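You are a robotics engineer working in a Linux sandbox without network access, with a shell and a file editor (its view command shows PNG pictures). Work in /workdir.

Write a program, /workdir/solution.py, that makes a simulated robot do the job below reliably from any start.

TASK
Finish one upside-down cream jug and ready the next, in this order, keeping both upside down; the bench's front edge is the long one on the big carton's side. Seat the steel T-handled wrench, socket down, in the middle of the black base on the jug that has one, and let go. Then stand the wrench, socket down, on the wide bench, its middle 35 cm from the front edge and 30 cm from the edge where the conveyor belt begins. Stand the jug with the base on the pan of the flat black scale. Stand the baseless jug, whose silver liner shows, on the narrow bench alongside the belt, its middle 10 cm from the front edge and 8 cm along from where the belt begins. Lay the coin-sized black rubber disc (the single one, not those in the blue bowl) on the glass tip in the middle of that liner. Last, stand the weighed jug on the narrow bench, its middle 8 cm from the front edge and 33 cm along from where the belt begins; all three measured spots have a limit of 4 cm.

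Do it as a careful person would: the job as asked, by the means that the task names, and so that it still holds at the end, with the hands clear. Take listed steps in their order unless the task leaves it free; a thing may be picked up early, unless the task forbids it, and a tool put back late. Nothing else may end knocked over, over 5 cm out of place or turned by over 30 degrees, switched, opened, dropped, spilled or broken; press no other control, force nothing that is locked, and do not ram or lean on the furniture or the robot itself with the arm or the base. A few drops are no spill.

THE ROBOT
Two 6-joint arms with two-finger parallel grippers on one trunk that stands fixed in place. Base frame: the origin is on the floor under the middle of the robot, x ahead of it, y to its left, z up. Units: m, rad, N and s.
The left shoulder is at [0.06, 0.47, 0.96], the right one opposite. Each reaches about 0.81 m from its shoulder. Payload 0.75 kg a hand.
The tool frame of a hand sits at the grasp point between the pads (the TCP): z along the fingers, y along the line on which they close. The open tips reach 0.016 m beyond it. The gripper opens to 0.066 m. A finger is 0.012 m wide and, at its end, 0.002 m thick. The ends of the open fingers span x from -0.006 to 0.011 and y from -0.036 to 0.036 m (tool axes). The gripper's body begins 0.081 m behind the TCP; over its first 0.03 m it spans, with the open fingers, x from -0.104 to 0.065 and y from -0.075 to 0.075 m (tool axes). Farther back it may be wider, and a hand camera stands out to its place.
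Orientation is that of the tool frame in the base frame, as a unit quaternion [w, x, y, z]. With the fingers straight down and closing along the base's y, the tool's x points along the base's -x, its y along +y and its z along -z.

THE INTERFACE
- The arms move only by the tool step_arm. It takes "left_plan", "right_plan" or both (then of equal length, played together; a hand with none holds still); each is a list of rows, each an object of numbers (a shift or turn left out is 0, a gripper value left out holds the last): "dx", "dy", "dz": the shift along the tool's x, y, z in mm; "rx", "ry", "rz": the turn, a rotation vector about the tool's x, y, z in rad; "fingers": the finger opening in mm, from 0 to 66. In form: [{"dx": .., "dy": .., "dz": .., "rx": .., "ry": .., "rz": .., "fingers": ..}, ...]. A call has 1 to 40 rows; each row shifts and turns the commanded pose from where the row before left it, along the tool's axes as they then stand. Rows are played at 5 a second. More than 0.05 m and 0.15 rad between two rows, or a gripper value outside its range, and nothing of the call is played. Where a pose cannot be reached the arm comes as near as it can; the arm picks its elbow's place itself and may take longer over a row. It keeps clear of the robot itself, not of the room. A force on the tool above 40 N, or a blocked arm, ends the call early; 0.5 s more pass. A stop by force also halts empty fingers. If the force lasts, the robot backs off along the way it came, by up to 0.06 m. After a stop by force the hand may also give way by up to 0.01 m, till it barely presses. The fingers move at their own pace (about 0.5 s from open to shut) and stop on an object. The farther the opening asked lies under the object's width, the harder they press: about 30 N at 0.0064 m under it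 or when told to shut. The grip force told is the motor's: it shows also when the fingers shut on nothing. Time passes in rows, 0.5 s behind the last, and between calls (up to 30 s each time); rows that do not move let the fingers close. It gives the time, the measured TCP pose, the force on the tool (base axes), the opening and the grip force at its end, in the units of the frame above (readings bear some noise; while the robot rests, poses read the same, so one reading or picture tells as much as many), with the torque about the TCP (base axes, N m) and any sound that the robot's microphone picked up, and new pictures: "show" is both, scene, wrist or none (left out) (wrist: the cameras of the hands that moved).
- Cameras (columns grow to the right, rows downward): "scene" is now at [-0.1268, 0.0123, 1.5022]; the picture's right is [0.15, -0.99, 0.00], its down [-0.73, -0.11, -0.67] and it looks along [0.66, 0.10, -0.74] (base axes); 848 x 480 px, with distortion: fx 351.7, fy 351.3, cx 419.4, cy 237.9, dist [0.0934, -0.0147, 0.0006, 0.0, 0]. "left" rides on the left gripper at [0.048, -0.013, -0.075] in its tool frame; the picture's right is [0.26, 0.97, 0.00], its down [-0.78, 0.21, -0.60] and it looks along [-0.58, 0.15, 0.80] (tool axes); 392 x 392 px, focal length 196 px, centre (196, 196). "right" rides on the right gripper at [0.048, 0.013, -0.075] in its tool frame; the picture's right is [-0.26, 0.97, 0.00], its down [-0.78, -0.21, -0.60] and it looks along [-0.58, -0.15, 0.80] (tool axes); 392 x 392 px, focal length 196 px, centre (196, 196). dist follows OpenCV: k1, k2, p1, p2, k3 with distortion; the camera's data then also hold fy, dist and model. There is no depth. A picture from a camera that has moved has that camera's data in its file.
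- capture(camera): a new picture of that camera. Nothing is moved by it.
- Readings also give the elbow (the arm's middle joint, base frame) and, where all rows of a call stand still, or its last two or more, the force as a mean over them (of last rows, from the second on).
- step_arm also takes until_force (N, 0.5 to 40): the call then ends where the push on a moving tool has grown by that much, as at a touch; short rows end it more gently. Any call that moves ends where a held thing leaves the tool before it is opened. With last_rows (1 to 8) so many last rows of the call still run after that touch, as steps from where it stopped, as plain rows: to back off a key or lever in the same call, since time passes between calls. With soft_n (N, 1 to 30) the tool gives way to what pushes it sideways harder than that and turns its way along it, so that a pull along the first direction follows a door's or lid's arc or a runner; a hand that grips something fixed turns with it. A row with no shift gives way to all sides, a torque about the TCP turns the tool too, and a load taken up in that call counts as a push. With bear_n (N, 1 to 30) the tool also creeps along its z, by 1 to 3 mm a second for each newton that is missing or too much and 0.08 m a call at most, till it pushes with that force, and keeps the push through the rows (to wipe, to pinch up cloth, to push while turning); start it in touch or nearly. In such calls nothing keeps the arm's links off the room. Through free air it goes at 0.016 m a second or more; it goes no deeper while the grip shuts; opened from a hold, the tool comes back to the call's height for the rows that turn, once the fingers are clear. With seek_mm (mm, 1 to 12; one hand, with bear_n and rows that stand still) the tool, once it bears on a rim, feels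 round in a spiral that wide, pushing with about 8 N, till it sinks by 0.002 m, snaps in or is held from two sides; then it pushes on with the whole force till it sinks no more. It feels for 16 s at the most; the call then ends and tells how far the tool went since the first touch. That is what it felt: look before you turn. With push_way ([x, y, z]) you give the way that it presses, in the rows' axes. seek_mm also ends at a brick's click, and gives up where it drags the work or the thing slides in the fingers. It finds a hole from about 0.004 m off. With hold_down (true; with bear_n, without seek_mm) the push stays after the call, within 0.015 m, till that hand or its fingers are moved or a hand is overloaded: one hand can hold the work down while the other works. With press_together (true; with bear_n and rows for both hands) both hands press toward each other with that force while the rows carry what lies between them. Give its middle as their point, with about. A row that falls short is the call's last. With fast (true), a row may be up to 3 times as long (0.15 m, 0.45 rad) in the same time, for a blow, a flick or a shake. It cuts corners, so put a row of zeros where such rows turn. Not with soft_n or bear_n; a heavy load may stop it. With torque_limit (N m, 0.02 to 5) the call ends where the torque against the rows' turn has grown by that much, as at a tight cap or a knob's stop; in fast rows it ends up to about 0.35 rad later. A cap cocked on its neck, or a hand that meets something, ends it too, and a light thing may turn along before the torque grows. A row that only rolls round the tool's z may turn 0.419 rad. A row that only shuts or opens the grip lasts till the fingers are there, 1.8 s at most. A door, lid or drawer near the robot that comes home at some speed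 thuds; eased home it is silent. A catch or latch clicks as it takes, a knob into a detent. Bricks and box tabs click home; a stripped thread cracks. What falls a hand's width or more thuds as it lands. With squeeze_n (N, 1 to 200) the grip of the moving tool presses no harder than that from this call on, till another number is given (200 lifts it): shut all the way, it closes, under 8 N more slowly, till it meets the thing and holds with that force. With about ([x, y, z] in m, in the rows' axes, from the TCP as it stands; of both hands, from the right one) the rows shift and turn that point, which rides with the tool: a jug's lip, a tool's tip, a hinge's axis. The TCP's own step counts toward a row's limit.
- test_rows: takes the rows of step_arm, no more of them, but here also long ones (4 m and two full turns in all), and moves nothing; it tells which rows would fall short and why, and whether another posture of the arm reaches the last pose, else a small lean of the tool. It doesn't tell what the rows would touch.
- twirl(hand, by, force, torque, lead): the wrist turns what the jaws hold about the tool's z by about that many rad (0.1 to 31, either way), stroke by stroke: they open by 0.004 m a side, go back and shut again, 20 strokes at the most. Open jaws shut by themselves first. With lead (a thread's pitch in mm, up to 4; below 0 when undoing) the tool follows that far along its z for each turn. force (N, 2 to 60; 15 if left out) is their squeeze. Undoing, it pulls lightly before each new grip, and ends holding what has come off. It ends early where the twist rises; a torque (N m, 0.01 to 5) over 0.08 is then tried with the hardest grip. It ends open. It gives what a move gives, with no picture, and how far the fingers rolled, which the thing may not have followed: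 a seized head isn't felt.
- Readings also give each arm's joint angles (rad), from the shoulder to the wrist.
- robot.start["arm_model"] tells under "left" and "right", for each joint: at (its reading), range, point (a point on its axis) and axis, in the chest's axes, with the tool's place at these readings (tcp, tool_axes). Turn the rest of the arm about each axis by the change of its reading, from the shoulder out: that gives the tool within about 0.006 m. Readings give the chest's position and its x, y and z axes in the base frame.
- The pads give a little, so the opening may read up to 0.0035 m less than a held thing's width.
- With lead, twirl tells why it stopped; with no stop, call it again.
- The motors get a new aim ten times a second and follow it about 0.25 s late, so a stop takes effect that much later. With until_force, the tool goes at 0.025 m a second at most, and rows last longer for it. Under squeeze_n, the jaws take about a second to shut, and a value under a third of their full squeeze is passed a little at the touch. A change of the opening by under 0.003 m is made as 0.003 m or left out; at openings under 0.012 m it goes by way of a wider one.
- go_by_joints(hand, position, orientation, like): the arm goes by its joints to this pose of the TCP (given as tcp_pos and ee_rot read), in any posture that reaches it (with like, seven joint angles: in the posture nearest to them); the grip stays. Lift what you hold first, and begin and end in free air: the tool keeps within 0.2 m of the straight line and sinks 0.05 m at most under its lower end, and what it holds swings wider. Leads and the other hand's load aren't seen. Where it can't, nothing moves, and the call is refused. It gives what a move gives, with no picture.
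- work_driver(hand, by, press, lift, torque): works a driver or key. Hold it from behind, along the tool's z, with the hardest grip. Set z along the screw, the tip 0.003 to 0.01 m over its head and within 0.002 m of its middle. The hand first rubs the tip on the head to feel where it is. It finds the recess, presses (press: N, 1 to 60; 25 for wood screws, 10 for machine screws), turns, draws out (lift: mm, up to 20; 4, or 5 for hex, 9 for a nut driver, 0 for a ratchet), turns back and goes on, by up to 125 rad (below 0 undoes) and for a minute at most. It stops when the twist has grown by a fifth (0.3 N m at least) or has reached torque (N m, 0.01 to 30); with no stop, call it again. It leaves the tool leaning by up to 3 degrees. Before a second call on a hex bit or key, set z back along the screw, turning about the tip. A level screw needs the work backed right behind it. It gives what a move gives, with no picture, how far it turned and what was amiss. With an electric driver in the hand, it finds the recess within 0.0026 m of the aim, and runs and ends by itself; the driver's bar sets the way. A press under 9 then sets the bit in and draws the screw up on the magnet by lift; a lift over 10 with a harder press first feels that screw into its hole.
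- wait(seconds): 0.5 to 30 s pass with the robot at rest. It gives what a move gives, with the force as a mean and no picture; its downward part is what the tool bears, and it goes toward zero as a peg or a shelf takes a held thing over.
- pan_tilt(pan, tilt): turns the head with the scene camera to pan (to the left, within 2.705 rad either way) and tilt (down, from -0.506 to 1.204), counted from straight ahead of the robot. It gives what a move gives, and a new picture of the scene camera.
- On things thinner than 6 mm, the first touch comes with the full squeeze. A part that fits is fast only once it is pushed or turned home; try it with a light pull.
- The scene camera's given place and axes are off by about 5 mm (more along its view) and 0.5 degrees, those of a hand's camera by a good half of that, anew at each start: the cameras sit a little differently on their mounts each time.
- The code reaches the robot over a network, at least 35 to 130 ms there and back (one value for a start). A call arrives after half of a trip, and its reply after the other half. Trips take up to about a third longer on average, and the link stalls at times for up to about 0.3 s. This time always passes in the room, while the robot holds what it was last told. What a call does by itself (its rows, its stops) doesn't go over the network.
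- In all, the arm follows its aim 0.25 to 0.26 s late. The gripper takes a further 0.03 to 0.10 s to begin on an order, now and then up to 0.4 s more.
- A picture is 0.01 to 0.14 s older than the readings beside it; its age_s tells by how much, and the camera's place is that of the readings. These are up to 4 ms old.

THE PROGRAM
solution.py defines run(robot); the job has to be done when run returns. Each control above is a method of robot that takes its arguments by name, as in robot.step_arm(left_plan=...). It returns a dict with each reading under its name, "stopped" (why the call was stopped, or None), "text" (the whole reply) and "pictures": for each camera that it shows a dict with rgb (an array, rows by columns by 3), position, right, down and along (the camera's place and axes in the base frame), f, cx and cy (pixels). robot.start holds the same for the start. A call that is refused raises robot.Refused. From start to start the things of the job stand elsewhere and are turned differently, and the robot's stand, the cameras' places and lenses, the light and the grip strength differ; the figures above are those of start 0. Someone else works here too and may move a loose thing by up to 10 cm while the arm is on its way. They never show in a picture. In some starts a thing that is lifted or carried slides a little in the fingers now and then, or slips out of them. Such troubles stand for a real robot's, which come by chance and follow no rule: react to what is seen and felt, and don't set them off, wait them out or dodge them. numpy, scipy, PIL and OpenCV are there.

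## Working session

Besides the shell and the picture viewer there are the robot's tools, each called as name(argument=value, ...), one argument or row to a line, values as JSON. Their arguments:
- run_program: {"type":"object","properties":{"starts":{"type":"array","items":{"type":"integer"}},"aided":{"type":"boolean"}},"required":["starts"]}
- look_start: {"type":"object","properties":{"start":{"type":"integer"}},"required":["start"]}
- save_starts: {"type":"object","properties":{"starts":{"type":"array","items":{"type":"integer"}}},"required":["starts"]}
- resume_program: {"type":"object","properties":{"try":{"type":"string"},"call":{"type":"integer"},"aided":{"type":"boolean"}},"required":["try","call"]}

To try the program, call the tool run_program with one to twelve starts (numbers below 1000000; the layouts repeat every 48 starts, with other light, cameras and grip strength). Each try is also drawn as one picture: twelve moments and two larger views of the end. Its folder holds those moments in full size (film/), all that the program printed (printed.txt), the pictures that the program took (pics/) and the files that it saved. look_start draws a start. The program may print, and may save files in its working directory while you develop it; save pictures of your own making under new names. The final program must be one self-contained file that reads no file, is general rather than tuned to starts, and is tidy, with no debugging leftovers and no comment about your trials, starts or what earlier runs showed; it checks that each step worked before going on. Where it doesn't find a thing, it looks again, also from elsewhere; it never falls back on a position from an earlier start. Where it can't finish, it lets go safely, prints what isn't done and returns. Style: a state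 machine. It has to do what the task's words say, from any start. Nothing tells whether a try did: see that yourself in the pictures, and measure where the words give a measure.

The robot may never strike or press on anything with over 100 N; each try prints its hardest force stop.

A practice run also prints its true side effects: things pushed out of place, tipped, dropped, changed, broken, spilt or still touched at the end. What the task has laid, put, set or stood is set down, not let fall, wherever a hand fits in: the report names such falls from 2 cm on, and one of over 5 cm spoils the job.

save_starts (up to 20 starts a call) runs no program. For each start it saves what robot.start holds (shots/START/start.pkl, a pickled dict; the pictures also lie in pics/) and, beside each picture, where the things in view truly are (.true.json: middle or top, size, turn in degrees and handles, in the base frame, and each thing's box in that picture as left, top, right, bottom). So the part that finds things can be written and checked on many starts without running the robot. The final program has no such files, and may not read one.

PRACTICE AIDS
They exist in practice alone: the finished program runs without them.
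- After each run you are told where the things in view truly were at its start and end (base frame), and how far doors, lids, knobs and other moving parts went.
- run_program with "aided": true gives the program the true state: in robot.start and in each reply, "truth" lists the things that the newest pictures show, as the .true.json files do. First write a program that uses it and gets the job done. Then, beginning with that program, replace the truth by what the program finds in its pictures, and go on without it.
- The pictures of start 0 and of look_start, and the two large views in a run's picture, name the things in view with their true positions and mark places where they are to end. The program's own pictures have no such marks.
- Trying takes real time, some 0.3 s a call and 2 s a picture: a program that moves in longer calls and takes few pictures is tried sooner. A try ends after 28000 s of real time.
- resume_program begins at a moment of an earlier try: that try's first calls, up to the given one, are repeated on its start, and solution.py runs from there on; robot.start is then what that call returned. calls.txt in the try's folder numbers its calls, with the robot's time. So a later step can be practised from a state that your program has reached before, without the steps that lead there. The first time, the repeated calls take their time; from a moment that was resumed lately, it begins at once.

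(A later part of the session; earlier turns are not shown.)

```bash
cd /workdir && ls && cat src/p6*.py
```

```text
build.sh
dev
pics
py
runs
shots
solution.py
src
src_bak_0340
src_bak_0430
src_bak_0600
src_bak_0730
src_bak_0840
src_bak_1100
src_bak_1330
src_bak_1420
src_bak_1430
start0
tab.py
view


# ---------------------------------------------------------------- the job

SPOTS = {"wrench": (0.35, 0.30), "baseless": (0.10, -0.08), "based": (0.08, -0.33)}
SPOT_LIMIT, HEAD_ERROR = 0.04, 0.008
SPARE_SPOTS = grid([0.07, 0.15, 0.23], np.linspace(-0.33, 0.15, 7))
SEAT_LIMITS = {"wrench": (0.004, 0.003, 0.09), "disc": (0.003, 0.0025, 0.15)}    # aside, too high, leaning
MOST_TRIES, MOST_NUDGES = 14, 3


class Job(Cell):
    """Each state looks whether its step is done. If so it names the next state, else it acts and looks again."""

    STEPS = {
        "prepare": "getting ready",
        "seat_wrench": "seating the wrench in the base",
        "stand_wrench": "standing the wrench on the wide bench",
        "weigh_jug": "standing the jug with the base on the scale",
        "stand_baseless": "standing the baseless jug on the narrow bench",
        "lay_disc": "laying the disc on the glass tip",
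        "stand_weighed": "standing the weighed jug on the narrow bench",
        "look_over": "making sure that all still stands",
    }

    def __init__(self, robot):
        super().__init__(robot)
        self.weighed, self.nudges = False, 0
        self.slants = cycle([0.0, 0.7, -0.7])    # so that looks at the same thing differ

    def run(self):
        state, tries = "prepare", dict.fromkeys(self.STEPS, 0)
        while state in self.STEPS and tries[state] < MOST_TRIES:
            tries[state] += 1
            try:
                if any(arm.load for arm in self.arms.values()):
                    raise Trouble("a hand is not free")
                state = getattr(self, state)()
                if not tries.get(state):
                    self.tried_holds.clear()
            except Trouble as trouble:
                print(f"Trouble while {self.STEPS[state]}: {trouble}.")
                self.let_go()
        if state == "done":
            print("The job is done.")
        else:
            self.give_up()
            print("Not done: " + "; ".join(list(self.STEPS.values())[list(self.STEPS).index(state):]) + ".")

    # ---- the states

    def prepare(self):
        for arm in self.arms.values():
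            if not arm.mount:
                arm.reset()
                self.calibrate(arm)
                self.park(but=self.arms["right"] if arm.hand == "left" else None)
        return "seat_wrench"

    def seat_wrench(self):
        if self.is_seated("wrench"):
            return "stand_wrench"
        self.survey("based", "wrench")
        jug, wrench = self.things["based"], self.things["wrench"]
        seats = [jug @ upright(BasedJug.SEAT * UP, np.pi / 4 + k * np.pi / 2) for k in range(4)]
        goals = [(seat, 0.3 * abs(wrap(seat.yaw() - wrench.yaw())) + self.onward_strain(seat)) for seat in seats]
        arm, seat = self.fetch("wrench", goals, 0.03)
        self.persist(self.insert, arm, jug.inverse() @ seat)
        return "seat_wrench"

    def stand_wrench(self):
        if self.on_jug("wrench") and "wrench" not in self.riding:
            self.inspect("wrench", afresh=True)
        self.survey("wrench")
        if self.stands_on("wrench", self.spot_of("wrench")):
            return "weigh_jug"
        self.move_to("wrench", self.spot_of("wrench"), 0.028)
        return "stand_wrench"

    def weigh_jug(self):
        if not self.weighed:
            self.survey("based", "scale")
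            self.weighed = self.stands_on("based", self.pan())
        if self.weighed:
            return "stand_baseless"
        self.move_to("based", self.pan(), 0.04, [self.spot_of("baseless").p])
        return "weigh_jug"

    def stand_baseless(self):
        self.survey("baseless")
        if self.stands_on("baseless", self.spot_of("baseless")):
            return "lay_disc"
        later = self.spot_of("based").p
        self.move_to("baseless", self.spot_of("baseless"), 0.022, [later, later + 0.07 * LEFT])
        return "stand_baseless"

    def lay_disc(self):
        if self.is_seated("disc"):
            return "stand_weighed"
        self.nudges += 1
        if "disc" in self.riding and self.nudges <= MOST_NUDGES and self.nudge_disc():
            return "lay_disc"
        self.nudges = 0
        self.survey("baseless", "disc")
        jug = self.things["baseless"]
        goals = [(upright(jug.put(BaselessJug.SEAT * UP), yaw), 0.2 * abs(yaw)) for yaw in ALL_ROUND]
        arm, seat = self.fetch("disc", goals, 0.03)
        self.lay(arm, jug.inverse() @ seat)
        return "lay_disc"

    def stand_weighed(self):
        self.survey("based")
        if self.stands_on("based", self.spot_of("based")):
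            return "look_over"
        self.move_to("based", self.spot_of("based"), 0.02)
        return "stand_weighed"

    def look_over(self):
        self.survey(*SPOTS)
        for name, state in zip(SPOTS, ("stand_wrench", "stand_baseless", "stand_weighed")):
            if not self.stands_on(name, self.spot_of(name), slack=HEAD_ERROR):
                return state
        return "done"

    # ---- where things belong

    def spot_of(self, name):
        return self.bench @ upright((*SPOTS[name], 0.0))

    def middle_of(self, name, place):
        """The point of a thing that belongs over the place: on the pan, that is the jug's axis."""
        return SHAPES[name].middle if place.p[2] < BENCH_HEIGHT + 0.005 else np.zeros(3)

    def stands_on(self, name, place, slack=0.0):
        miss = self.things[name].put(self.middle_of(name, place)) - place.p
        return length(miss[:2]) < SPOT_LIMIT - HEAD_ERROR - length(SHAPES[name].middle) + slack and abs(miss[2]) < 0.05

    def goals(self, name, start, place, later=()):
        """The poses that put a thing on a place, with their costs in turning, crowding and blocking later places."""
        shape, goals = SHAPES[name], []
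        is_jug = isinstance(shape, Jug)
        for by in np.linspace(-1.8, 1.8, 19) if is_jug else ALL_ROUND:
            goal = upright(place.p, start.yaw() + by) @ upright(-self.middle_of(name, place))
            way = [upright(start.p + (goal.p - start.p) * s, start.yaw() + by * s) for s in (0.25, 0.5, 0.75)] * is_jug
            room = min(self.clearance(pose.put(shape.skin()) + 0.045 * UP, name) for pose in [*way, goal])
            blocking = sum(max(0.13 - length((goal.put(0.13 * AHEAD) - point)[:2]), 0) for point in later)
            if room > 0.002:
                goals.append((goal, (0.6 if is_jug else 0.1) * abs(by) + 150 * max(0.025 - room, 0) + 20 * blocking))
        return goals

    def spare_goals(self, name, start):
        """The poses on free bench at which a thing may be left for a while, with their costs."""
        goals = []
        for inward, along in SPARE_SPOTS:
            place = self.bench @ upright((inward, along, 0.0))
            room = self.clearance(place.p + np.outer([0.2], UP), name)
            free = self.clearance(place.put(SHAPES[name].skin()) + 0.005 * UP, name) > 0.012
            if free and ("scale" in self.things or inward < 0.1) and length(place.p - start.p) > 0.05:
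                goals += [(goal, cost + 60 * max(0.12 - room, 0) + 4 * abs(along))
                          for goal, cost in self.goals(name, start, place)]
        return goals

    def onward_strain(self, seat):
        """How hard it would be for the left hand to take the wrench from this seat."""
        return min(6.0, *(self.arms["left"].strain(seat @ hold.tool) + hold.cost for hold in HOLDS["wrench"]))

    # ---- moving them

    def fetch(self, name, goals, height):
        """Takes and lifts a thing so that it can go to one of the goals; gives the arm and that goal."""
        choice = self.choose(name, goals)
        chosen = choice or self.choose(name, self.spare_goals(name, self.things[name]))
        if not chosen:
            self.false_leads += [(name, self.things[name])] * 2 * (name == "disc")
            raise Trouble(f"no hand can take the {name} where it has to go")
        arm, hold, goal = chosen
        self.take(arm, name, hold)
        self.lift(arm, height)
        if not choice:
            self.carry(arm, goal)
            raise Trouble(f"the {name} had to be set down elsewhere for a better hold")
        return arm, goal

    def move_to(self, name, place, height, later=()):
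        goals = self.goals(name, self.things[name], place, later)
        arm, goal = self.fetch(name, goals, height)
        self.persist(self.carry, arm, [*self.easiest(arm, goals), goal][0])

    def easiest(self, arm, goals):
        """The goals at which this hand can best leave its load, as that now sits in the fingers."""
        name, now = arm.load.name, arm.joints()
        costs = [(cost + self.placing_cost(arm, self.holding(arm, goal.shifted(arm.offset)), name, now), goal)
                 for goal, cost in goals]
        return leading([(-cost, goal) for cost, goal in costs if cost < np.inf], 3)

    def persist(self, action, arm, target):
        """Tries an action with a load again while that is still held, after a new look at the things."""
        for _ in range(2):
            try:
                return action(arm, target)
            except Trouble as trouble:
                if not arm.holds():
                    raise
                print(f"Trouble with the {arm.load.name}: {trouble}.")
                self.lift_clear(arm)
                if action != self.carry:
                    self.survey(JUG_OF[arm.load.name])
        return action(arm, target)

    def compare(self, arm, seat, extent=0.004):
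        """Measures the load and its jug in one picture; gives the seat's pose, and the load's in the seat's frame."""
        view = arm.look()
        self.check_load(arm, view)
        if arm.load.is_askew:
            raise Trouble(f"the {arm.load.name} sits askew in the fingers")
        seat = self.measure(arm, JUG_OF[arm.load.name], extent, view) @ seat
        return seat, seat.inverse() @ arm.tool() @ arm.load.pose

    def steer(self, arm, seat, height, speed=0.04):
        """Moves the load to a height over its seat, which is given in the jug's frame."""
        jug = self.things[JUG_OF[arm.load.name]].shifted(arm.offset)
        arm.move(self.holding(arm, jug @ seat @ upright(height * UP)), speed=speed)

    def hover(self, arm, seat, lip):
        """Steers the load by the camera till it hangs true over its seat's lip; gives the way on to the seat."""
        self.steer(arm, seat, lip + 0.007)
        for _ in range(10):
            place, miss = self.compare(arm, seat)
            way = place.R @ -miss.p
            if length(way[:2]) > 0.005 or not 0.002 < miss.p[2] - lip < 0.014 or length(turn_of(miss.R)) > 0.035:
                self.steer(arm, seat, lip + 0.007)
            elif length(way[:2]) > 0.001:
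                arm.inch(way * [1, 1, 0])
            else:
                return way
        raise Trouble(f"the {arm.load.name} does not come to rest over its seat")

    def offer(self, arm, seat, lip):
        """Lowers the load into its seat till it is held up; gives the height that it then has over the seat."""
        way = self.hover(arm, seat, lip)
        bottom = arm.tool().p[2] + way[2]
        arm.inch(way + 0.002 * UP, lip - 0.001)
        return arm.tool().p[2] - bottom

    def insert(self, arm, seat):
        """Steers the held wrench into the base, each attempt a little beside the last, and lets it go."""
        over = self.holding(arm, self.things["based"].shifted(arm.offset) @ seat @ upright(0.045 * UP))
        self.travel(arm, over.shifted(over.R @ [-0.012, 0.05 * SIDE[arm.hand], 0.0]), then=over)
        self.compare(arm, seat, 0.04)
        self.steer(arm, seat, 0.03, speed=0.06)
        self.compare(arm, seat, 0.012)
        for attempt in range(5):
            self.offer(arm, seat @ upright(0.0007 * np.sqrt(attempt) * heading(2.4 * attempt)), BasedJug.LIP)
            miss = self.compare(arm, seat)[1]
            if miss.p[2] + Wrench.OUTER * length(miss.tilt()) < BasedJug.LIP - 0.003:
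                arm.touch_down(0.004, 0.012)
                return self.release(arm)
            arm.rise(0.01)
        raise Trouble("the wrench does not go into the base")

    def lay(self, arm, seat):
        """Steers the held disc onto the glass tip and lets it go."""
        jug = self.things["baseless"].shifted(arm.offset)
        tool = self.holding(arm, jug @ seat)
        self.travel(arm, self.vantage(arm, tool, jug.put(Jug.top * UP), 0.25), then=tool)
        self.compare(arm, seat, 0.04)
        self.steer(arm, seat, 0.045, speed=0.08)
        self.compare(arm, seat, 0.012)
        self.steer(arm, seat, 0.025)
        for _ in range(3):
            if self.offer(arm, seat, BaselessJug.LIP) < BaselessJug.LIP + 0.001:
                return self.release(arm)
        raise Trouble("the disc does not come down on the tip")

    def nudge_disc(self):
        """Pushes a disc that leans on the glass tip home, by shutting the fingers part way along its slope."""
        lying = self.riding["disc"]
        aside, downhill = length(lying.p[:2]), unit(lying.R[:, 2] * [1, 1, 0])
        if aside > Disc.RADIUS or length(lying.tilt()) < 0.2:
            return False
        self.riding["disc"] = upright(BaselessJug.SEAT * UP - 0.002 * (downhill + UP), bearing(downhill))
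        self.things["disc"] = self.things["baseless"] @ self.riding["disc"]
        holds = [hold._replace(opening=min(hold.opening + 2 * aside, WIDE_OPEN))
                 for hold in HOLDS["disc"] if abs(hold.tool.R[0, 1]) > 0.99]
        choice = self.choose("disc", [(self.things["disc"], 0.0)], holds)
        if choice:
            arm, hold, _ = choice
            self.approach(arm, "disc", hold)
            arm.grip(0.028, hold.force)
            self.withdraw(arm, hold.opening)
        return bool(choice)

    def inspect(self, name, afresh):
        """Looks how a thing lies on its jug, from where the hand is or afresh; gives its pose in the seat's frame."""
        under, height = JUG_OF[name], SHAPES[JUG_OF[name]].SEAT * UP
        self.riding.pop(name, None)
        if afresh:
            self.survey(under)
        point = self.things[under].put(height)
        arm = min(self.arms.values(), key=lambda arm: length((arm.shoulder if afresh else arm.tool().p) - point))
        if afresh:
            above = fingers_down(point, bearing(point - arm.shoulder) + next(self.slants), 0.2)
            self.travel(arm, self.vantage(arm, above, point + arm.offset, 0.18 if name == "disc" else 0.21))
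        with suppress(Trouble):
            view = arm.look()
            jug = self.measure(arm, under, 0.04 if afresh else 0.012, view)
            seat = upright(jug.put(height), self.things[name].yaw())
            seen = find_resting(view, SHAPES[name], seat)
            if seen.share > 0.6 and seen.count > 35:
                self.riding[name], self.things[name] = jug.inverse() @ seen.pose, seen.pose.shifted(-arm.offset)
                return seat.inverse() @ seen.pose
        return None

    def is_seated(self, name):
        """Whether a thing lies in its seat; where the first look leaves doubt, a second one decides."""
        for afresh in (False, True):
            miss = self.on_jug(name) and self.inspect(name, afresh)
            if miss:
                worst = np.max(np.array([length(miss.p[:2]), miss.p[2], length(miss.tilt())]) / SEAT_LIMITS[name])
                if worst < 1:
                    self.riding[name] = upright(self.riding[name].p - miss.p[2] * UP, self.riding[name].yaw())
                if not 1 <= worst < 2:
                    return worst < 1
        return False

    def let_go(self):
        """Sets down what a hand still holds on free bench, and frees the hands."""
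        self.riding.clear()
        for arm in self.arms.values():
            if arm.holds() and self.is_stranded(arm):
                with suppress(Trouble):
                    self.set_down(arm, 0.08)
            if arm.holds():
                self.lift_clear(arm)
            for goal in self.refuges(arm) if arm.holds() else ():
                if arm.holds():
                    with suppress(Trouble):
                        self.carry(arm, goal)
            with suppress(Trouble):
                if arm.load and not arm.holds():
                    self.unload(arm)
                if not arm.load and arm.tool().p[2] < HIGH:
                    arm.grip(max(arm.width(), 0.04))
                    arm.move(backed(arm.tool(), 0.05), speed=0.06)
                    arm.reset()

    def is_stranded(self, arm):
        """Whether the load hangs low over free bench, too far out to be carried off."""
        pose = (arm.tool() @ arm.load.pose).shifted(-arm.offset)
        below = upright((*pose.p[:2], BENCH_HEIGHT), pose.yaw())
        return (arm.is_overdrawn(arm.joints()) and pose.p[2] < BENCH_HEIGHT + 0.08
                and self.clearance(below.put(arm.load.shape.skin())) > 0.005)

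    def refuges(self, arm):
        """The best poses at which this hand can leave its load."""
        name, origin = arm.load.name, arm.load.origin.shifted(-arm.offset)
        now = (arm.tool() @ arm.load.pose).shifted(-arm.offset)
        goals = self.spare_goals(name, now)
        if name == "wrench":
            goals += self.goals(name, now, self.spot_of(name))
        if origin.p[2] < BENCH_HEIGHT + 0.05:
            goals.append((upright(origin.p, origin.yaw()), -5.0))
        return self.easiest(arm, goals)

    def give_up(self):
        """Lowers what could not be put aside where it is, and takes the hands away."""
        for arm in self.arms.values():
            if arm.holds():
                with suppress(Trouble):
                    self.set_down(arm, 0.4)
        with suppress(Trouble):
            self.park()


def run(robot):
    Job(robot).run()
```

```bash
cd /workdir && cat src/p4*.py && cat src/p5*.py
```

```text
# ---------------------------------------------------------------- ways of holding the things

class Hold(NamedTuple):
    tool: Pose       # in the thing's frame
    opening: float   # of the fingers on the way in
    widths: tuple    # least and most that they may read when shut on it
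    cost: float
    force: float = 200.0
    play: float = np.pi    # how far the thing may swing in it and still be handled well
    parting: float = 0.0   # how much wider the fingers open on the way out


class Load(NamedTuple):
    name: str
    shape: Shape
    hold: Hold
    pose: Pose       # in the tool's frame
    origin: Pose     # where it was taken
    width: float     # of the fingers on it
    sag: np.ndarray  # of the arm without it
    is_askew: bool = False


def backed(tool, distance):
    return tool.shifted(-distance * tool.R[:, 2])


def pinch(point, yaw, lean, x=0.004):
    """Fingers down with their tips at the point: the tips' middle, or the place x on them."""
    tool = fingers_down(point, yaw, lean)
    return tool.shifted(-tool.R @ [x, 0.0, 0.016])


def wrench_holds():
    """On the rod: from above at its middle, or next to the socket and nearly level, so that it does not swing round."""
    for yaw in (0.0, np.pi):
        for lean in (0.25, 0.35, 0.5):
            tool = fingers_down(Wrench.ROD_HEIGHT * UP, yaw, lean)
            yield Hold(tool.shifted(-tool.R @ [0.002, 0.0, -0.005]), 0.03, (0.004, 0.012), 2 * abs(lean - 0.35))
        for side, slant, lean in grid([1, -1], np.linspace(-0.45, 0.45, 7), [1.15, 1.25, 1.35]):
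            rod, z = heading(yaw), fingers_down(np.zeros(3), yaw + side * np.pi / 2 + slant, lean).R[:, 2]
            y = unit(np.cross(rod, z))
            tool = Pose(0.055 * rod + Wrench.ROD_HEIGHT * UP + 0.008 * z, np.column_stack([np.cross(y, z), y, z]))
            yield Hold(tool, 0.04, (0.002, 0.0085), 2 + 2 * abs(slant) + 25 * (1.35 - lean), play=0.2, parting=0.018)


def rim_holds(radius, depth, azimuths, opening, widths):
    """Across a ring or a wall, the fingers leaning along it."""
    for azimuth, side, lean in grid(azimuths, [1, -1], [0.0, 0.15, 0.3, 0.45, 0.6]):
        tool = pinch(radius * heading(azimuth) + depth * UP, azimuth + side * np.pi / 2, lean)
        yield Hold(tool, opening, widths, 10 * (lean - 0.1) ** 2)


def disc_holds():
    """Lightly across its rim, for the rubber gives, with the tips' lower corners beside its middle."""
    for yaw, lean in grid(ALL_ROUND, [0.1, 0.2, 0.3, 0.45, 0.6]):
        yield Hold(pinch(np.zeros(3), yaw, lean, 0.008), 0.042, (0.019, 0.031), 12 * (lean - 0.22) ** 2, 4.0, 0.24)


HOLDS = {
    "wrench": list(wrench_holds()),
    "based": list(rim_holds(0.048, BasedJug.SEAT + 0.003, [np.pi / 4 + k * np.pi / 2 + d for k in range(4)
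                                                             for d in (-0.3, 0.0, 0.3)], 0.044, (0.017, 0.027))),
    "baseless": list(rim_holds(0.074, Jug.top - 0.03, np.arange(1, 16) * np.pi / 8, 0.036, (0.0012, 0.008))),
    "disc": list(disc_holds()),
}


# ---------------------------------------------------------------- looking and handling

SHAPES = {"based": BasedJug(), "baseless": BaselessJug(), "stack": Stack(), "wrench": Wrench(), "disc": Disc(),
          "scale": Scale()}
JUG_OF = {"wrench": "based", "disc": "baseless"}
BENCH_HEIGHT = 0.72
GAZES = [(0.0, 0.8), (0.25, 0.7), (-0.25, 0.9)]
LOOKOUTS = [("right", 0.22, -0.3), ("right", 0.2, -0.12), ("right", 0.2, -0.48),
            ("left", 0.25, 0.1), ("left", 0.3, 0.32)]
# For the left hand: x, y, z, yaw and lean of poses that put the fingers before various backgrounds.
BACKDROPS = [(0.38, 0.3, 1.16, -0.5, 0.2), (0.38, 0.5, 1.2, 0.0, 1.05), (0.28, 0.52, 1.15, 0.0, 0.1),
             (0.4, 0.35, 1.16, 0.5, 0.2), (0.38, 0.5, 1.2, -0.4, 0.9), (0.42, 0.25, 1.16, -1.0, 0.4)]
HEAD_SPREAD = [0.02, 0.02, 0.015, 0.005, 0.005, 0.1]
HAND_SPREAD = [0.02, 0.02, 0.015, 0.04, 0.04, 0.06]
CLOSE_SPREAD = [0.006, 0.006, 0.004, 0.012, 0.012, 0.01]


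class Cell:
    """The robot at the bench: where the things are, and how they are found, taken and set down.

    Poses are kept as the head's camera finds them; each arm adds its own offset."""

    def __init__(self, robot):
        self.link = Link(robot)
        self.arms = {hand: Arm(self.link, hand) for hand in SIDE}
        self.bench = None
        self.things = {}           # the poses of those that no hand holds
        self.riding = {}           # the poses, in its frame, of those that were seen to lie on a jug
        self.false_leads = []      # names and poses of things that a hand did not find there
        self.tried_holds = []

    def holder(self, name):
        return next((arm for arm in self.arms.values() if arm.load and arm.load.name == name), None)

    def on_jug(self, name):
        return name in self.things and self.things[name].p[2] > BENCH_HEIGHT + 0.1

    def pan(self):
        return self.things["scale"] @ upright(Scale.middle + Scale.top * UP)

    # ---- the head's camera

    def head_views(self):
        """Pictures from one gaze after another, each brought in line with the bench."""
        for pan, tilt in GAZES:
            view = View(self.link.call("pan_tilt", pan=pan, tilt=tilt)["pictures"]["scene"])
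            near = self.bench or upright((0.33, 0.0, BENCH_HEIGHT))
            extent = (0.03, 0.03, 0.0) if self.bench else (0.2, 0.32, 0.0)
            seen = find(view, Bench(), near, extent, [0.02, 0.02, 0.0005, 0.002, 0.002, 0.05])
            if seen:
                self.bench = self.bench or upright(seen.pose.p, seen.pose.yaw())
                view.pose = self.bench @ upright(seen.pose.p, seen.pose.yaw()).inverse() @ view.pose
                yield view

    def unblocked(self, view, name, pose, offset=0.0):
        """The view less the things that may hide the named one at the pose, and less its lookalikes."""
        def distance(key, at):
            return length(at.put(SHAPES[key].top * UP) - view.pose.p)

        others = [(key, at.shifted(offset)) for key, at in self.things.items() if key != name]
        hiding = [(SHAPES[key], at) for key, at in others if at.p[2] + SHAPES[key].top > pose.p[2] + 0.05
                  and (name == "disc" or distance(key, at) < distance(name, pose))]
        leads = [at.shifted(offset) for key, at in self.false_leads if key == name]
        lookalikes = [(SHAPES[name], at) for at in leads if sum(length(at.p - other.p) < 0.02 for other in leads) > 1]
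        return view.without(*hiding, *lookalikes)

    def spot_in(self, view, name, near, extent, swing):
        """The pose of a thing in the head's picture, slid along the line of sight to the height of near."""
        shape, view = SHAPES[name], self.unblocked(view, name, near)
        seen = find(view, shape, near, (*extent, 0), HEAD_SPREAD, swing, 5 if extent[0] > 0.1 else 2)
        if not seen or seen.share < 0.55:
            return None
        middle, eye = seen.pose.put(shape.top / 2 * UP), view.pose.p
        middle = eye + (middle - eye) * (near.p[2] + shape.top / 2 - eye[2]) / (middle[2] - eye[2])
        if any(SHAPES[key].gap(at.local(middle)) < -0.025 for key, at in self.things.items() if key != name):
            return None
        return upright(middle - shape.top / 2 * UP, seen.pose.yaw())

    def spot(self, view, name):
        """Looks where the thing was left, and then all over the bench."""
        places = [(self.things[name], (0.03, 0.03), 0.2)] if name in self.things and not self.on_jug(name) else []
        if name == "wrench" and "based" in self.things:
            places.append((self.things["based"].shifted(BasedJug.SEAT * UP), (0.02, 0.02), np.pi))
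        if name == "based" and "scale" in self.things:
            places.append((self.pan(), (0.04, 0.04), np.pi))
        places.append((self.bench @ upright((0.24, 0.0, 0.0)), (0.24, 0.48 if name == "disc" else 0.56), np.pi))
        for place in places:
            pose = self.spot_in(view, name, *place)
            if pose:
                self.things[name] = pose
                return True
        return False

    def survey(self, *needed):
        """Finds the tall things and the needed ones anew; what the head misses, the hands look for."""
        self.park()
        missing = [name for name in SHAPES if (name in needed or SHAPES[name].top > 0.05)
                   and not self.holder(name) and name not in self.riding]
        for view in self.head_views():
            missing = [name for name in missing if not self.spot(view, name)]
            if not set(missing) & set(needed):
                break
        if not self.bench:
            raise Trouble("the bench is not in sight")
        for name in set(missing) & set(needed):
            self.hunt(name)
        for name, pose in self.riding.items():
            self.things[name] = self.things[JUG_OF[name]] @ pose

    # ---- the hands' cameras

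    def calibrate(self, arm):
        """Measures the camera's mount against the fingers, which show best in a blend of several pictures."""
        pictures, sightings, side = [arm.picture()], [], SIDE[arm.hand]
        stated = arm.read_pose().inverse() @ camera_of(pictures[0])
        for x, y, z, yaw, lean in BACKDROPS:
            self.travel(arm, fingers_down((x, y * side, z), yaw * side, lean))
            newest = arm.picture()
            sightings += [find_fingers([newest, *others], stated, arm.width())
                          for count in range(3) for others in combinations(pictures, count)]
            pictures.append(newest)
            best = max(sightings, key=Sighting.merit)
            if best.share > 0.9:
                break
        if best.share < 0.7:
            raise Trouble(f"the {arm.hand} camera does not show the fingers")
        arm.mount = best.pose.inverse() @ stated

    def vantage(self, arm, tool, point, distance):
        """A pose like the tool's, with the wrist bent the same way, from which the point shows above the fingers."""
        toward, options = unit(np.cross(tool.R[:, 2], (point - arm.shoulder) * [1, 1, 0])), []
        like = arm.solve(tool)
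        for lean, share in grid([0.0, 0.15, 0.3, 0.45], [1.0, 0.85, 0.7]):
            R = turn(lean * toward) @ tool.R
            pose = Pose(point - R @ (arm.mount.p + share * distance * np.array([-0.17, 0.0, 1.0])), R)
            cost = arm.strain(pose, like) + 4 * lean + 8 * (1 - share)
            if cost < 12 and self.room(arm, arm.solve(pose, like)) > 0.015:
                options.append((-cost, pose))
        return leading(options, 1)[0] if options else backed(tool, 0.09)

    def hunt(self, name):
        """Looks for a thing from above, from one place after another."""
        for hand, *place in LOOKOUTS:
            arm = self.arms[hand]
            near = (self.bench @ upright((*place, 0.0))).shifted(arm.offset)
            self.park(but=arm)
            self.travel(arm, self.vantage(arm, fingers_down(near.p, -0.3 * SIDE[hand], 0.15), near.p, 0.46))
            view = self.unblocked(arm.look(), name, near, arm.offset)
            seen = find(view, SHAPES[name], near, (0.15, 0.15, 0), HAND_SPREAD, np.pi, 5)
            if seen and seen.share > 0.55 and (name != "wrench" or seen.count > 100):
                pose = seen.pose if name == "disc" else arm.level(seen.pose)
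                self.things[name] = upright((*(pose.p - arm.offset)[:2], BENCH_HEIGHT), pose.yaw())
                return
        self.false_leads.clear()
        if JUG_OF.get(name) in self.things:    # the next look goes to its jug
            self.things[name] = self.things[JUG_OF[name]].shifted(SHAPES[JUG_OF[name]].SEAT * UP)
        raise Trouble(f"the {name} is not to be found")

    def measure(self, arm, name, extent, view=None):
        """The pose of a thing as this hand finds it, up to extent from where it is thought to be.

        What lies on a jug is measured together with that jug."""
        view = self.unblocked(view or arm.look(), name, self.things[name].shifted(arm.offset), arm.offset)
        if arm.load:
            view = view.without((arm.load.shape, arm.tool() @ arm.load.pose))
        if name not in self.riding:
            return self.locate(arm, name, SHAPES[name], extent, view)
        shape, swing = (WrenchedJug(self.riding[name]), 0.12) if name == "wrench" else (BaselessJug(), 0.0)
        pose = self.locate(arm, JUG_OF[name], shape, extent, view, swing) @ self.riding[name]
        self.things[name] = pose.shifted(-arm.offset)
        return pose

    def locate(self, arm, name, shape, extent, view, swing=0.12):
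        """Finds an upright thing in a hand's picture and corrects that arm's offset.

        It also corrects the skew where all of the thing shows large: the disc from near, the others from afar,
        and a jug from just above it."""
        near, far, is_disc = self.things[name].shifted(arm.offset), extent > 0.02, name == "disc"
        spread, swaying = np.array(HAND_SPREAD if far else CLOSE_SPREAD), far and not is_disc
        if not isinstance(shape, Jug):
            spread[3:] = np.maximum(spread[3:], [0.07, 0.07, 0.05] if is_disc else [0.04, 0.04, 0.05])
        elif arm.is_laden():
            spread[3:5] = np.maximum(spread[3:5], 0.02)
        extents = (extent, extent, 0.018 if swaying else min(extent, 0.01))
        seen = find(view, shape, near, extents, spread, swing * far, 3 if far else 2, 0.07 * swaying)
        if not seen:
            self.false_leads += [(name, self.things[name])] * (far and is_disc)
            raise Trouble(f"the {name} is not where it was")
        if far != is_disc or arm.is_laden():
            pose = arm.level(seen.pose)
        else:
            pose = seen.pose.turned(-seen.pose.tilt(), seen.pose.put(shape.top * UP))
        arm.offset = pose.p - self.things[name].p
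        self.things[name] = upright(self.things[name].p, pose.yaw())
        return pose

    def check_load(self, arm, view=None):
        """Makes sure that the hand still holds its load, and measures how that sits in the fingers.

        A load that has swung too far to be levelled keeps its former turn: it rights itself when it is set down."""
        load, tool = arm.load, arm.tool()
        if not arm.holds():
            raise Trouble(f"the {load.name} has slipped from the fingers")
        seen = find_held(view or arm.look(), load.shape, tool, tool @ load.pose)
        if seen.share > load.shape.held_share and seen.count >= 15:
            pose = tool.inverse() @ seen.pose
            is_askew = length((load.hold.tool @ pose).tilt()) > load.hold.play
            arm.load = load._replace(pose=Pose(pose.p, load.pose.R) if is_askew else pose, is_askew=is_askew)

    # ---- getting about

    def gaps(self, points, but=None):
        """How near the points come to each of the things, to the jig and to the bench."""
        gaps = [SHAPES[name].room(pose.local(points)).min() for name, pose in self.things.items() if name != but]
        if self.bench:
            gaps.append(Bench().room(self.bench.local(points)).min())
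        return np.array([*gaps, points[:, 2].min() - BENCH_HEIGHT + 0.01])

    def clearance(self, points, but=None):
        return self.gaps(points, but).min()

    def room(self, arm, q):
        """The least distance of the arm, its fingers and its load from the things and the bench."""
        tool = arm.tool(q)
        points = [arm.body(q), tool.put(grid([0.004], [-0.04, 0.0, 0.04], [0.016, -0.03]))]
        if arm.load:
            points.append((tool @ arm.load.pose).put(arm.load.shape.skin()))
        return self.clearance(np.vstack(points) - arm.offset)

    def raised(self, arm, q, height, least):
        """Joint angles with the tool lifted to a height, and drawn in by least or as far as the reach needs."""
        tool = arm.tool(q)
        inward = unit((arm.shoulder - tool.p) * [1, 1, 0])
        for d in np.arange(least, 0.26, 0.02) if height > tool.p[2] else ():
            high = arm.solve(tool.shifted((height - tool.p[2]) * UP + d * inward), q)
            if margin(high) > 0.06 and arm.stretch(high) < (max(0.54, arm.stretch(q) - 0.005) if arm.load else 0.57):
                return high
        return q

    def routes(self, arm, start, end):
        """Lists of joint angles that lead from start to end, the lowest first, each with the room that it may lack."""
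        bends_over = bool(start[4] * end[4] < 0)
        for share in (0.85, 0.7, 0.55) if arm.is_overdrawn(start) or (arm.is_laden() and bends_over) else ():
            folded = start if bends_over else arm.folded(start)
            swivelled = np.r_[end[0], folded[1:]]
            drawn_in = swivelled + share * (end - swivelled)
            drawn_in[1] = max(drawn_in[1], start[1])
            drawn_in = arm.oriented(drawn_in, arm.forward(end).R, end)
            straight = [np.r_[swivelled[:3], q[3], 0.0, q[5]] for q in (start, drawn_in)]    # keeps the load level
            yield [start, folded, swivelled, *straight * bends_over, drawn_in, end], 0.018
        low = max(arm.tool(q).p[2] for q in (start, end)) + 0.03
        heights = [(0, 0), (0, low), (low, low), (0, HIGH), (HIGH, 0), (HIGH, HIGH), (HIGH + 0.08, HIGH + 0.08)]
        for (out, home), inward in product(heights, (0.0, 0.06, 0.12)):
            yield [start, self.raised(arm, start, out, inward), self.raised(arm, end, home, inward), end], 0.0
        for inward in (0.0, 0.03, 0.06):    # by steps, so as to keep to a straight line in a gap between the jugs
            out, home = ([self.raised(arm, q, HIGH - below, inward * (1 - 3 * below)) for below in (0.24, 0.12, 0.0)]
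                         for q in (start, end))
            yield [start, *out, *home[::-1], end], 0.0

    def travel(self, arm, goal, then=None):
        """Goes to a pose in free air, over the things if they are in the way, in a posture that suits the next."""
        start, routes = arm.joints(), []
        end = arm.solve(goal, arm.posture(then or goal, start if arm.load else None))
        if margin(end) < 0.01:
            raise Trouble(f"the {arm.hand} arm cannot reach {np.round(goal.p, 2)}")
        for stops, allowed in self.routes(arm, start, end):
            path = [start] + [q for a, b in zip(stops, stops[1:]) if a is not b
                              for q in arm.swung(a, b, 0.16 if arm.load else 0.25)]
            rooms, places = np.array([self.room(arm, q) for q in path]), np.array([arm.tool(q).p for q in path])
            from_ends = [rooms[k] - 0.004 + 0.15 * length(places - places[k]) for k in (0, -1)]
            routes.append(((np.minimum(np.minimum(*from_ends), 0.035) - rooms).max(), len(routes), path[1:]))
            if routes[-1][0] <= allowed:
                break
        lack, _, path = min(routes)
        if lack > 0.02:
            raise Trouble(f"the {arm.hand} arm has no free way")
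        arm.swing(path, fingers=WIDE_OPEN if not arm.load and rooms[0] > 0.01 else None)

    def park(self, but=None):
        for arm in self.arms.values():
            rest = fingers_down((0.28, 0.52 * SIDE[arm.hand], 1.15), 0.0, 0.1)
            if arm.load:
                rest = Pose(rest.p, turn(wrap(-bearing(-arm.tool().R[:, 0])) * UP) @ arm.tool().R)
            if arm is not but and length(arm.tool().p - rest.p) > 0.04:
                self.travel(arm, rest)

    # ---- taking and setting down

    def choose(self, name, goals, holds=None):
        """The arm, hold and goal that suit best, or None. The goals come as (pose, cost)."""
        pose, options = self.things[name], []
        for arm in self.arms.values():
            tried = [hold.tool for *who, hold in self.tried_holds if who == [arm, name]]
            for hold in holds or HOLDS[name]:
                tool = pose.shifted(arm.offset) @ hold.tool
                _, sloping, leaning = tool.R[2] - hold.tool.R[2]
                cost = hold.cost + arm.strain(tool) + 15 * abs(sloping) + 8 * max(leaning, 0)
                if cost < 14:
                    cost += 0.3 * arm.strain(backed(tool, 0.07)) + self.lifting_cost(arm, tool, name, hold)
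                if cost < 14:
                    cost += 0.5 * min(sum(length(turn_of(other.R.T @ hold.tool.R)) < 0.3 for other in tried), 3)
                    options.append((cost + self.crowding(arm, tool, name), arm, hold))
        best, choice = 28.0, None
        for cost, arm, hold in sorted(options, key=lambda option: option[0]):
            taken = arm.solve(pose.shifted(arm.offset) @ hold.tool)
            for goal, extra in goals:
                if cost + extra < best:
                    tool = goal.shifted(arm.offset) @ hold.tool
                    total = cost + extra + self.placing_cost(arm, tool, name, taken, best - cost - extra)
                    if total < best:
                        best, choice = total, (arm, hold, goal)
        return choice

    def lifting_cost(self, arm, tool, name, hold):
        """From the bench, a load has to be lifted by the shoulder, which is too weak with the wrist far out.

        From a jug, the wrench should be carried near enough for the hand to reach the bench under it."""
        cost, q = 0.3 * arm.strain(tool.shifted(0.04 * UP)), arm.solve(tool)
        if name == "wrench" and self.on_jug(name):
            carried = arm.tool(arm.folded(q)) @ hold.tool.inverse()
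            cost += 60 * max(length((carried.p - arm.shoulder)[:2]) - 0.62, 0)
        elif name != "disc":
            beyond = arm.wrist_reach(q) - LIFTING_REACH
            cost += 100 * max(beyond + 0.03, 0) + 500 * max(beyond, 0)
        return cost

    def placing_cost(self, arm, tool, name, before, enough=np.inf):
        """How hard it is to set a thing down with the tool at this pose, coming from the joint angles before."""
        q = arm.posture(tool, before)
        cost = arm.strain(tool, q) + 0.3 * arm.strain(tool.shifted(0.04 * UP), q)
        if cost >= enough:
            return cost
        cost += 0.3 * arm.strain(backed(tool, 0.06), q) + OVERTURN * (q[4] * before[4] < 0)
        return cost + self.crowding(arm, tool, name)

    def crowding(self, arm, tool, name):
        """The cost of coming near the other things, at this pose or on the way in and out."""
        postures = [q for q in (arm.solve(tool), arm.solve(backed(tool, 0.06))) if q is not None]
        gaps = self.gaps(np.vstack([arm.body(q) for q in postures]) - arm.offset, name)
        return np.inf if gaps.min() < 0.006 else np.interp(gaps, [0.006, 0.018, 0.035], [6.5, 1.7, 0.0]).sum()

    def approach(self, arm, name, hold):
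        """Brings the open fingers round a thing; gives its pose."""
        shape, pose = SHAPES[name], self.things[name].shifted(arm.offset)
        self.tried_holds.append((arm, name, hold))
        self.park(but=arm)
        distance = 0.27 if isinstance(shape, Jug) else 0.22
        self.travel(arm, self.vantage(arm, pose @ hold.tool, pose.put(shape.top * UP), distance), then=pose @ hold.tool)
        pose = self.measure(arm, name, 0.04)
        self.travel(arm, backed(pose @ hold.tool, 0.06), then=pose @ hold.tool)
        pose = self.measure(arm, name, 0.012)
        arm.move(backed(pose @ hold.tool, 0.04), fingers=hold.opening)
        if name == "disc":
            return self.straddle_disc(arm, hold)
        arm.settle(backed(pose @ hold.tool, 0.04), 0.003)
        arm.move(backed(pose @ hold.tool, 0.008), speed=0.05)
        arm.settle(pose @ hold.tool, 0.002)
        arm.relax()
        return pose

    def take(self, arm, name, hold):
        pose = self.approach(arm, name, hold)
        held = arm.tool().inverse() @ pose
        width = arm.grip(0.0, hold.force)
        if name == "wrench" and width > hold.widths[1]:    # only the fingers' tips have got it
            arm.grip(hold.opening)
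            arm.settle(backed(arm.tool(), -0.012), 0.002)
            arm.relax()
            width = arm.grip(0.0, hold.force)
        if not hold.widths[0] <= width <= hold.widths[1]:
            raise Trouble(f"the fingers did not shut on the {name} as they should")
        held = held.shifted((hold.tool.inverse().p - held.p) * LEFT + (name == "disc") * 0.0012 * held.R[:, 2])
        arm.load = Load(name, SHAPES[name].gripped(width, held.R[1]), hold, held, pose, width, arm.sag.copy())
        self.things.pop(name)
        self.riding.pop(name, None)

    def straddle_disc(self, arm, hold):
        """Stands the open fingers' tips beside the disc, on what it lies on; gives the disc's pose."""
        pose = self.measure(arm, "disc", 0.008)
        for press in (0.008, 0.009, 0.01, 0.011):
            arm.move((pose @ hold.tool).shifted(0.012 * UP), speed=0.04)
            arm.move((pose @ hold.tool).shifted(0.005 * UP), speed=0.03)
            arm.send([arm.aim.shifted(-press * UP)])
            arm.relax()
            pose = self.measure(arm, "disc", 0.006)
            back, aside, deep = (pose @ hold.tool).local(arm.tool().p)
            if -0.003 < back < 0.002 and abs(aside) < 0.0025 and deep > -0.0008:
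                break
        return pose

    def holding(self, arm, pose):
        """The tool's pose that puts the load at the given one."""
        return pose @ arm.load.pose.inverse()

    def lift(self, arm, height):
        origin = arm.load.origin
        arm.rise(height)
        self.check_load(arm)
        lack = origin.p[2] + height - (arm.tool() @ arm.load.pose).p[2]
        if isinstance(arm.load.shape, Jug):
            arm.move(self.holding(arm, upright(origin.p + height * UP, origin.yaw())), speed=0.05)
        elif lack > 0.006:
            arm.rise(lack)
        if (arm.tool() @ arm.load.pose).p[2] < origin.p[2] + 0.3 * height:
            self.set_down(arm, height)
            raise Trouble(f"the {arm.hand} arm cannot lift in this posture")

    def lift_clear(self, arm):
        """Lifts the load off what it may touch."""
        skin = (arm.tool() @ arm.load.pose).put(arm.load.shape.skin())
        if self.clearance(skin - arm.offset) < 0.014:
            with suppress(Trouble):
                arm.rise(0.028)

    def carry(self, arm, goal):
        """Takes the load to its goal and sets it down: a jug low over the bench, the others over what is in the way."""
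        goal = goal.shifted(arm.offset)
        if isinstance(arm.load.shape, Jug):
            self.glide(arm, goal, max(goal.p[2], arm.load.origin.p[2]) + 0.02)
        else:
            self.travel(arm, self.holding(arm, goal.shifted(0.04 * UP)), then=self.holding(arm, goal))
        for height in (0.02, 0.012):
            self.check_load(arm)
            arm.move(self.holding(arm, goal.shifted(height * UP)), speed=0.04)
        self.set_down(arm, 0.04)

    def glide(self, arm, goal, height):
        """Carries the load upright and in a straight line, at the given level of its foot."""
        start = arm.tool() @ arm.load.pose
        yaw, by = start.yaw(), wrap(goal.yaw() - start.yaw())
        way = [upright((*(start.p + (goal.p - start.p) * s)[:2], height), yaw + by * s) for s in np.arange(1, 6) / 5]
        arm.move(*[self.holding(arm, pose) for pose in way], speed=0.08)

    def set_down(self, arm, most):
        if not arm.touch_down(0.008 if isinstance(arm.load.shape, Jug) else 0.005, most):
            raise Trouble(f"nothing is under the {arm.load.name}")
        self.release(arm)

    def unload(self, arm):
        """Notes the load as standing on what is under it: its jug, the scale or the bench."""
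        name, pose = arm.load.name, (arm.tool() @ arm.load.pose).shifted(-arm.offset)
        foot = np.r_[pose.p[:2], BENCH_HEIGHT]
        if name in JUG_OF and length((foot - self.things[JUG_OF[name]].p)[:2]) < Jug.RIM:
            foot[2] += SHAPES[JUG_OF[name]].SEAT
        elif "scale" in self.things and SHAPES["scale"].room(self.things["scale"].local(foot)) < 0:
            foot[2] += Scale.top
        self.things[name] = upright(foot, pose.yaw())
        arm.load, arm.sag = None, arm.load.sag

    def release(self, arm):
        opening = arm.load.hold.opening + arm.load.hold.parting
        self.unload(arm)
        self.withdraw(arm, opening)

    def withdraw(self, arm, opening):
        """Opens the fingers and draws them back the way they came."""
        tool = arm.tool()
        arm.relax()
        arm.grip(opening)
        arm.move(backed(tool, 0.02), speed=0.04)
        with suppress(Trouble):
            arm.move(backed(tool, 0.06))
```

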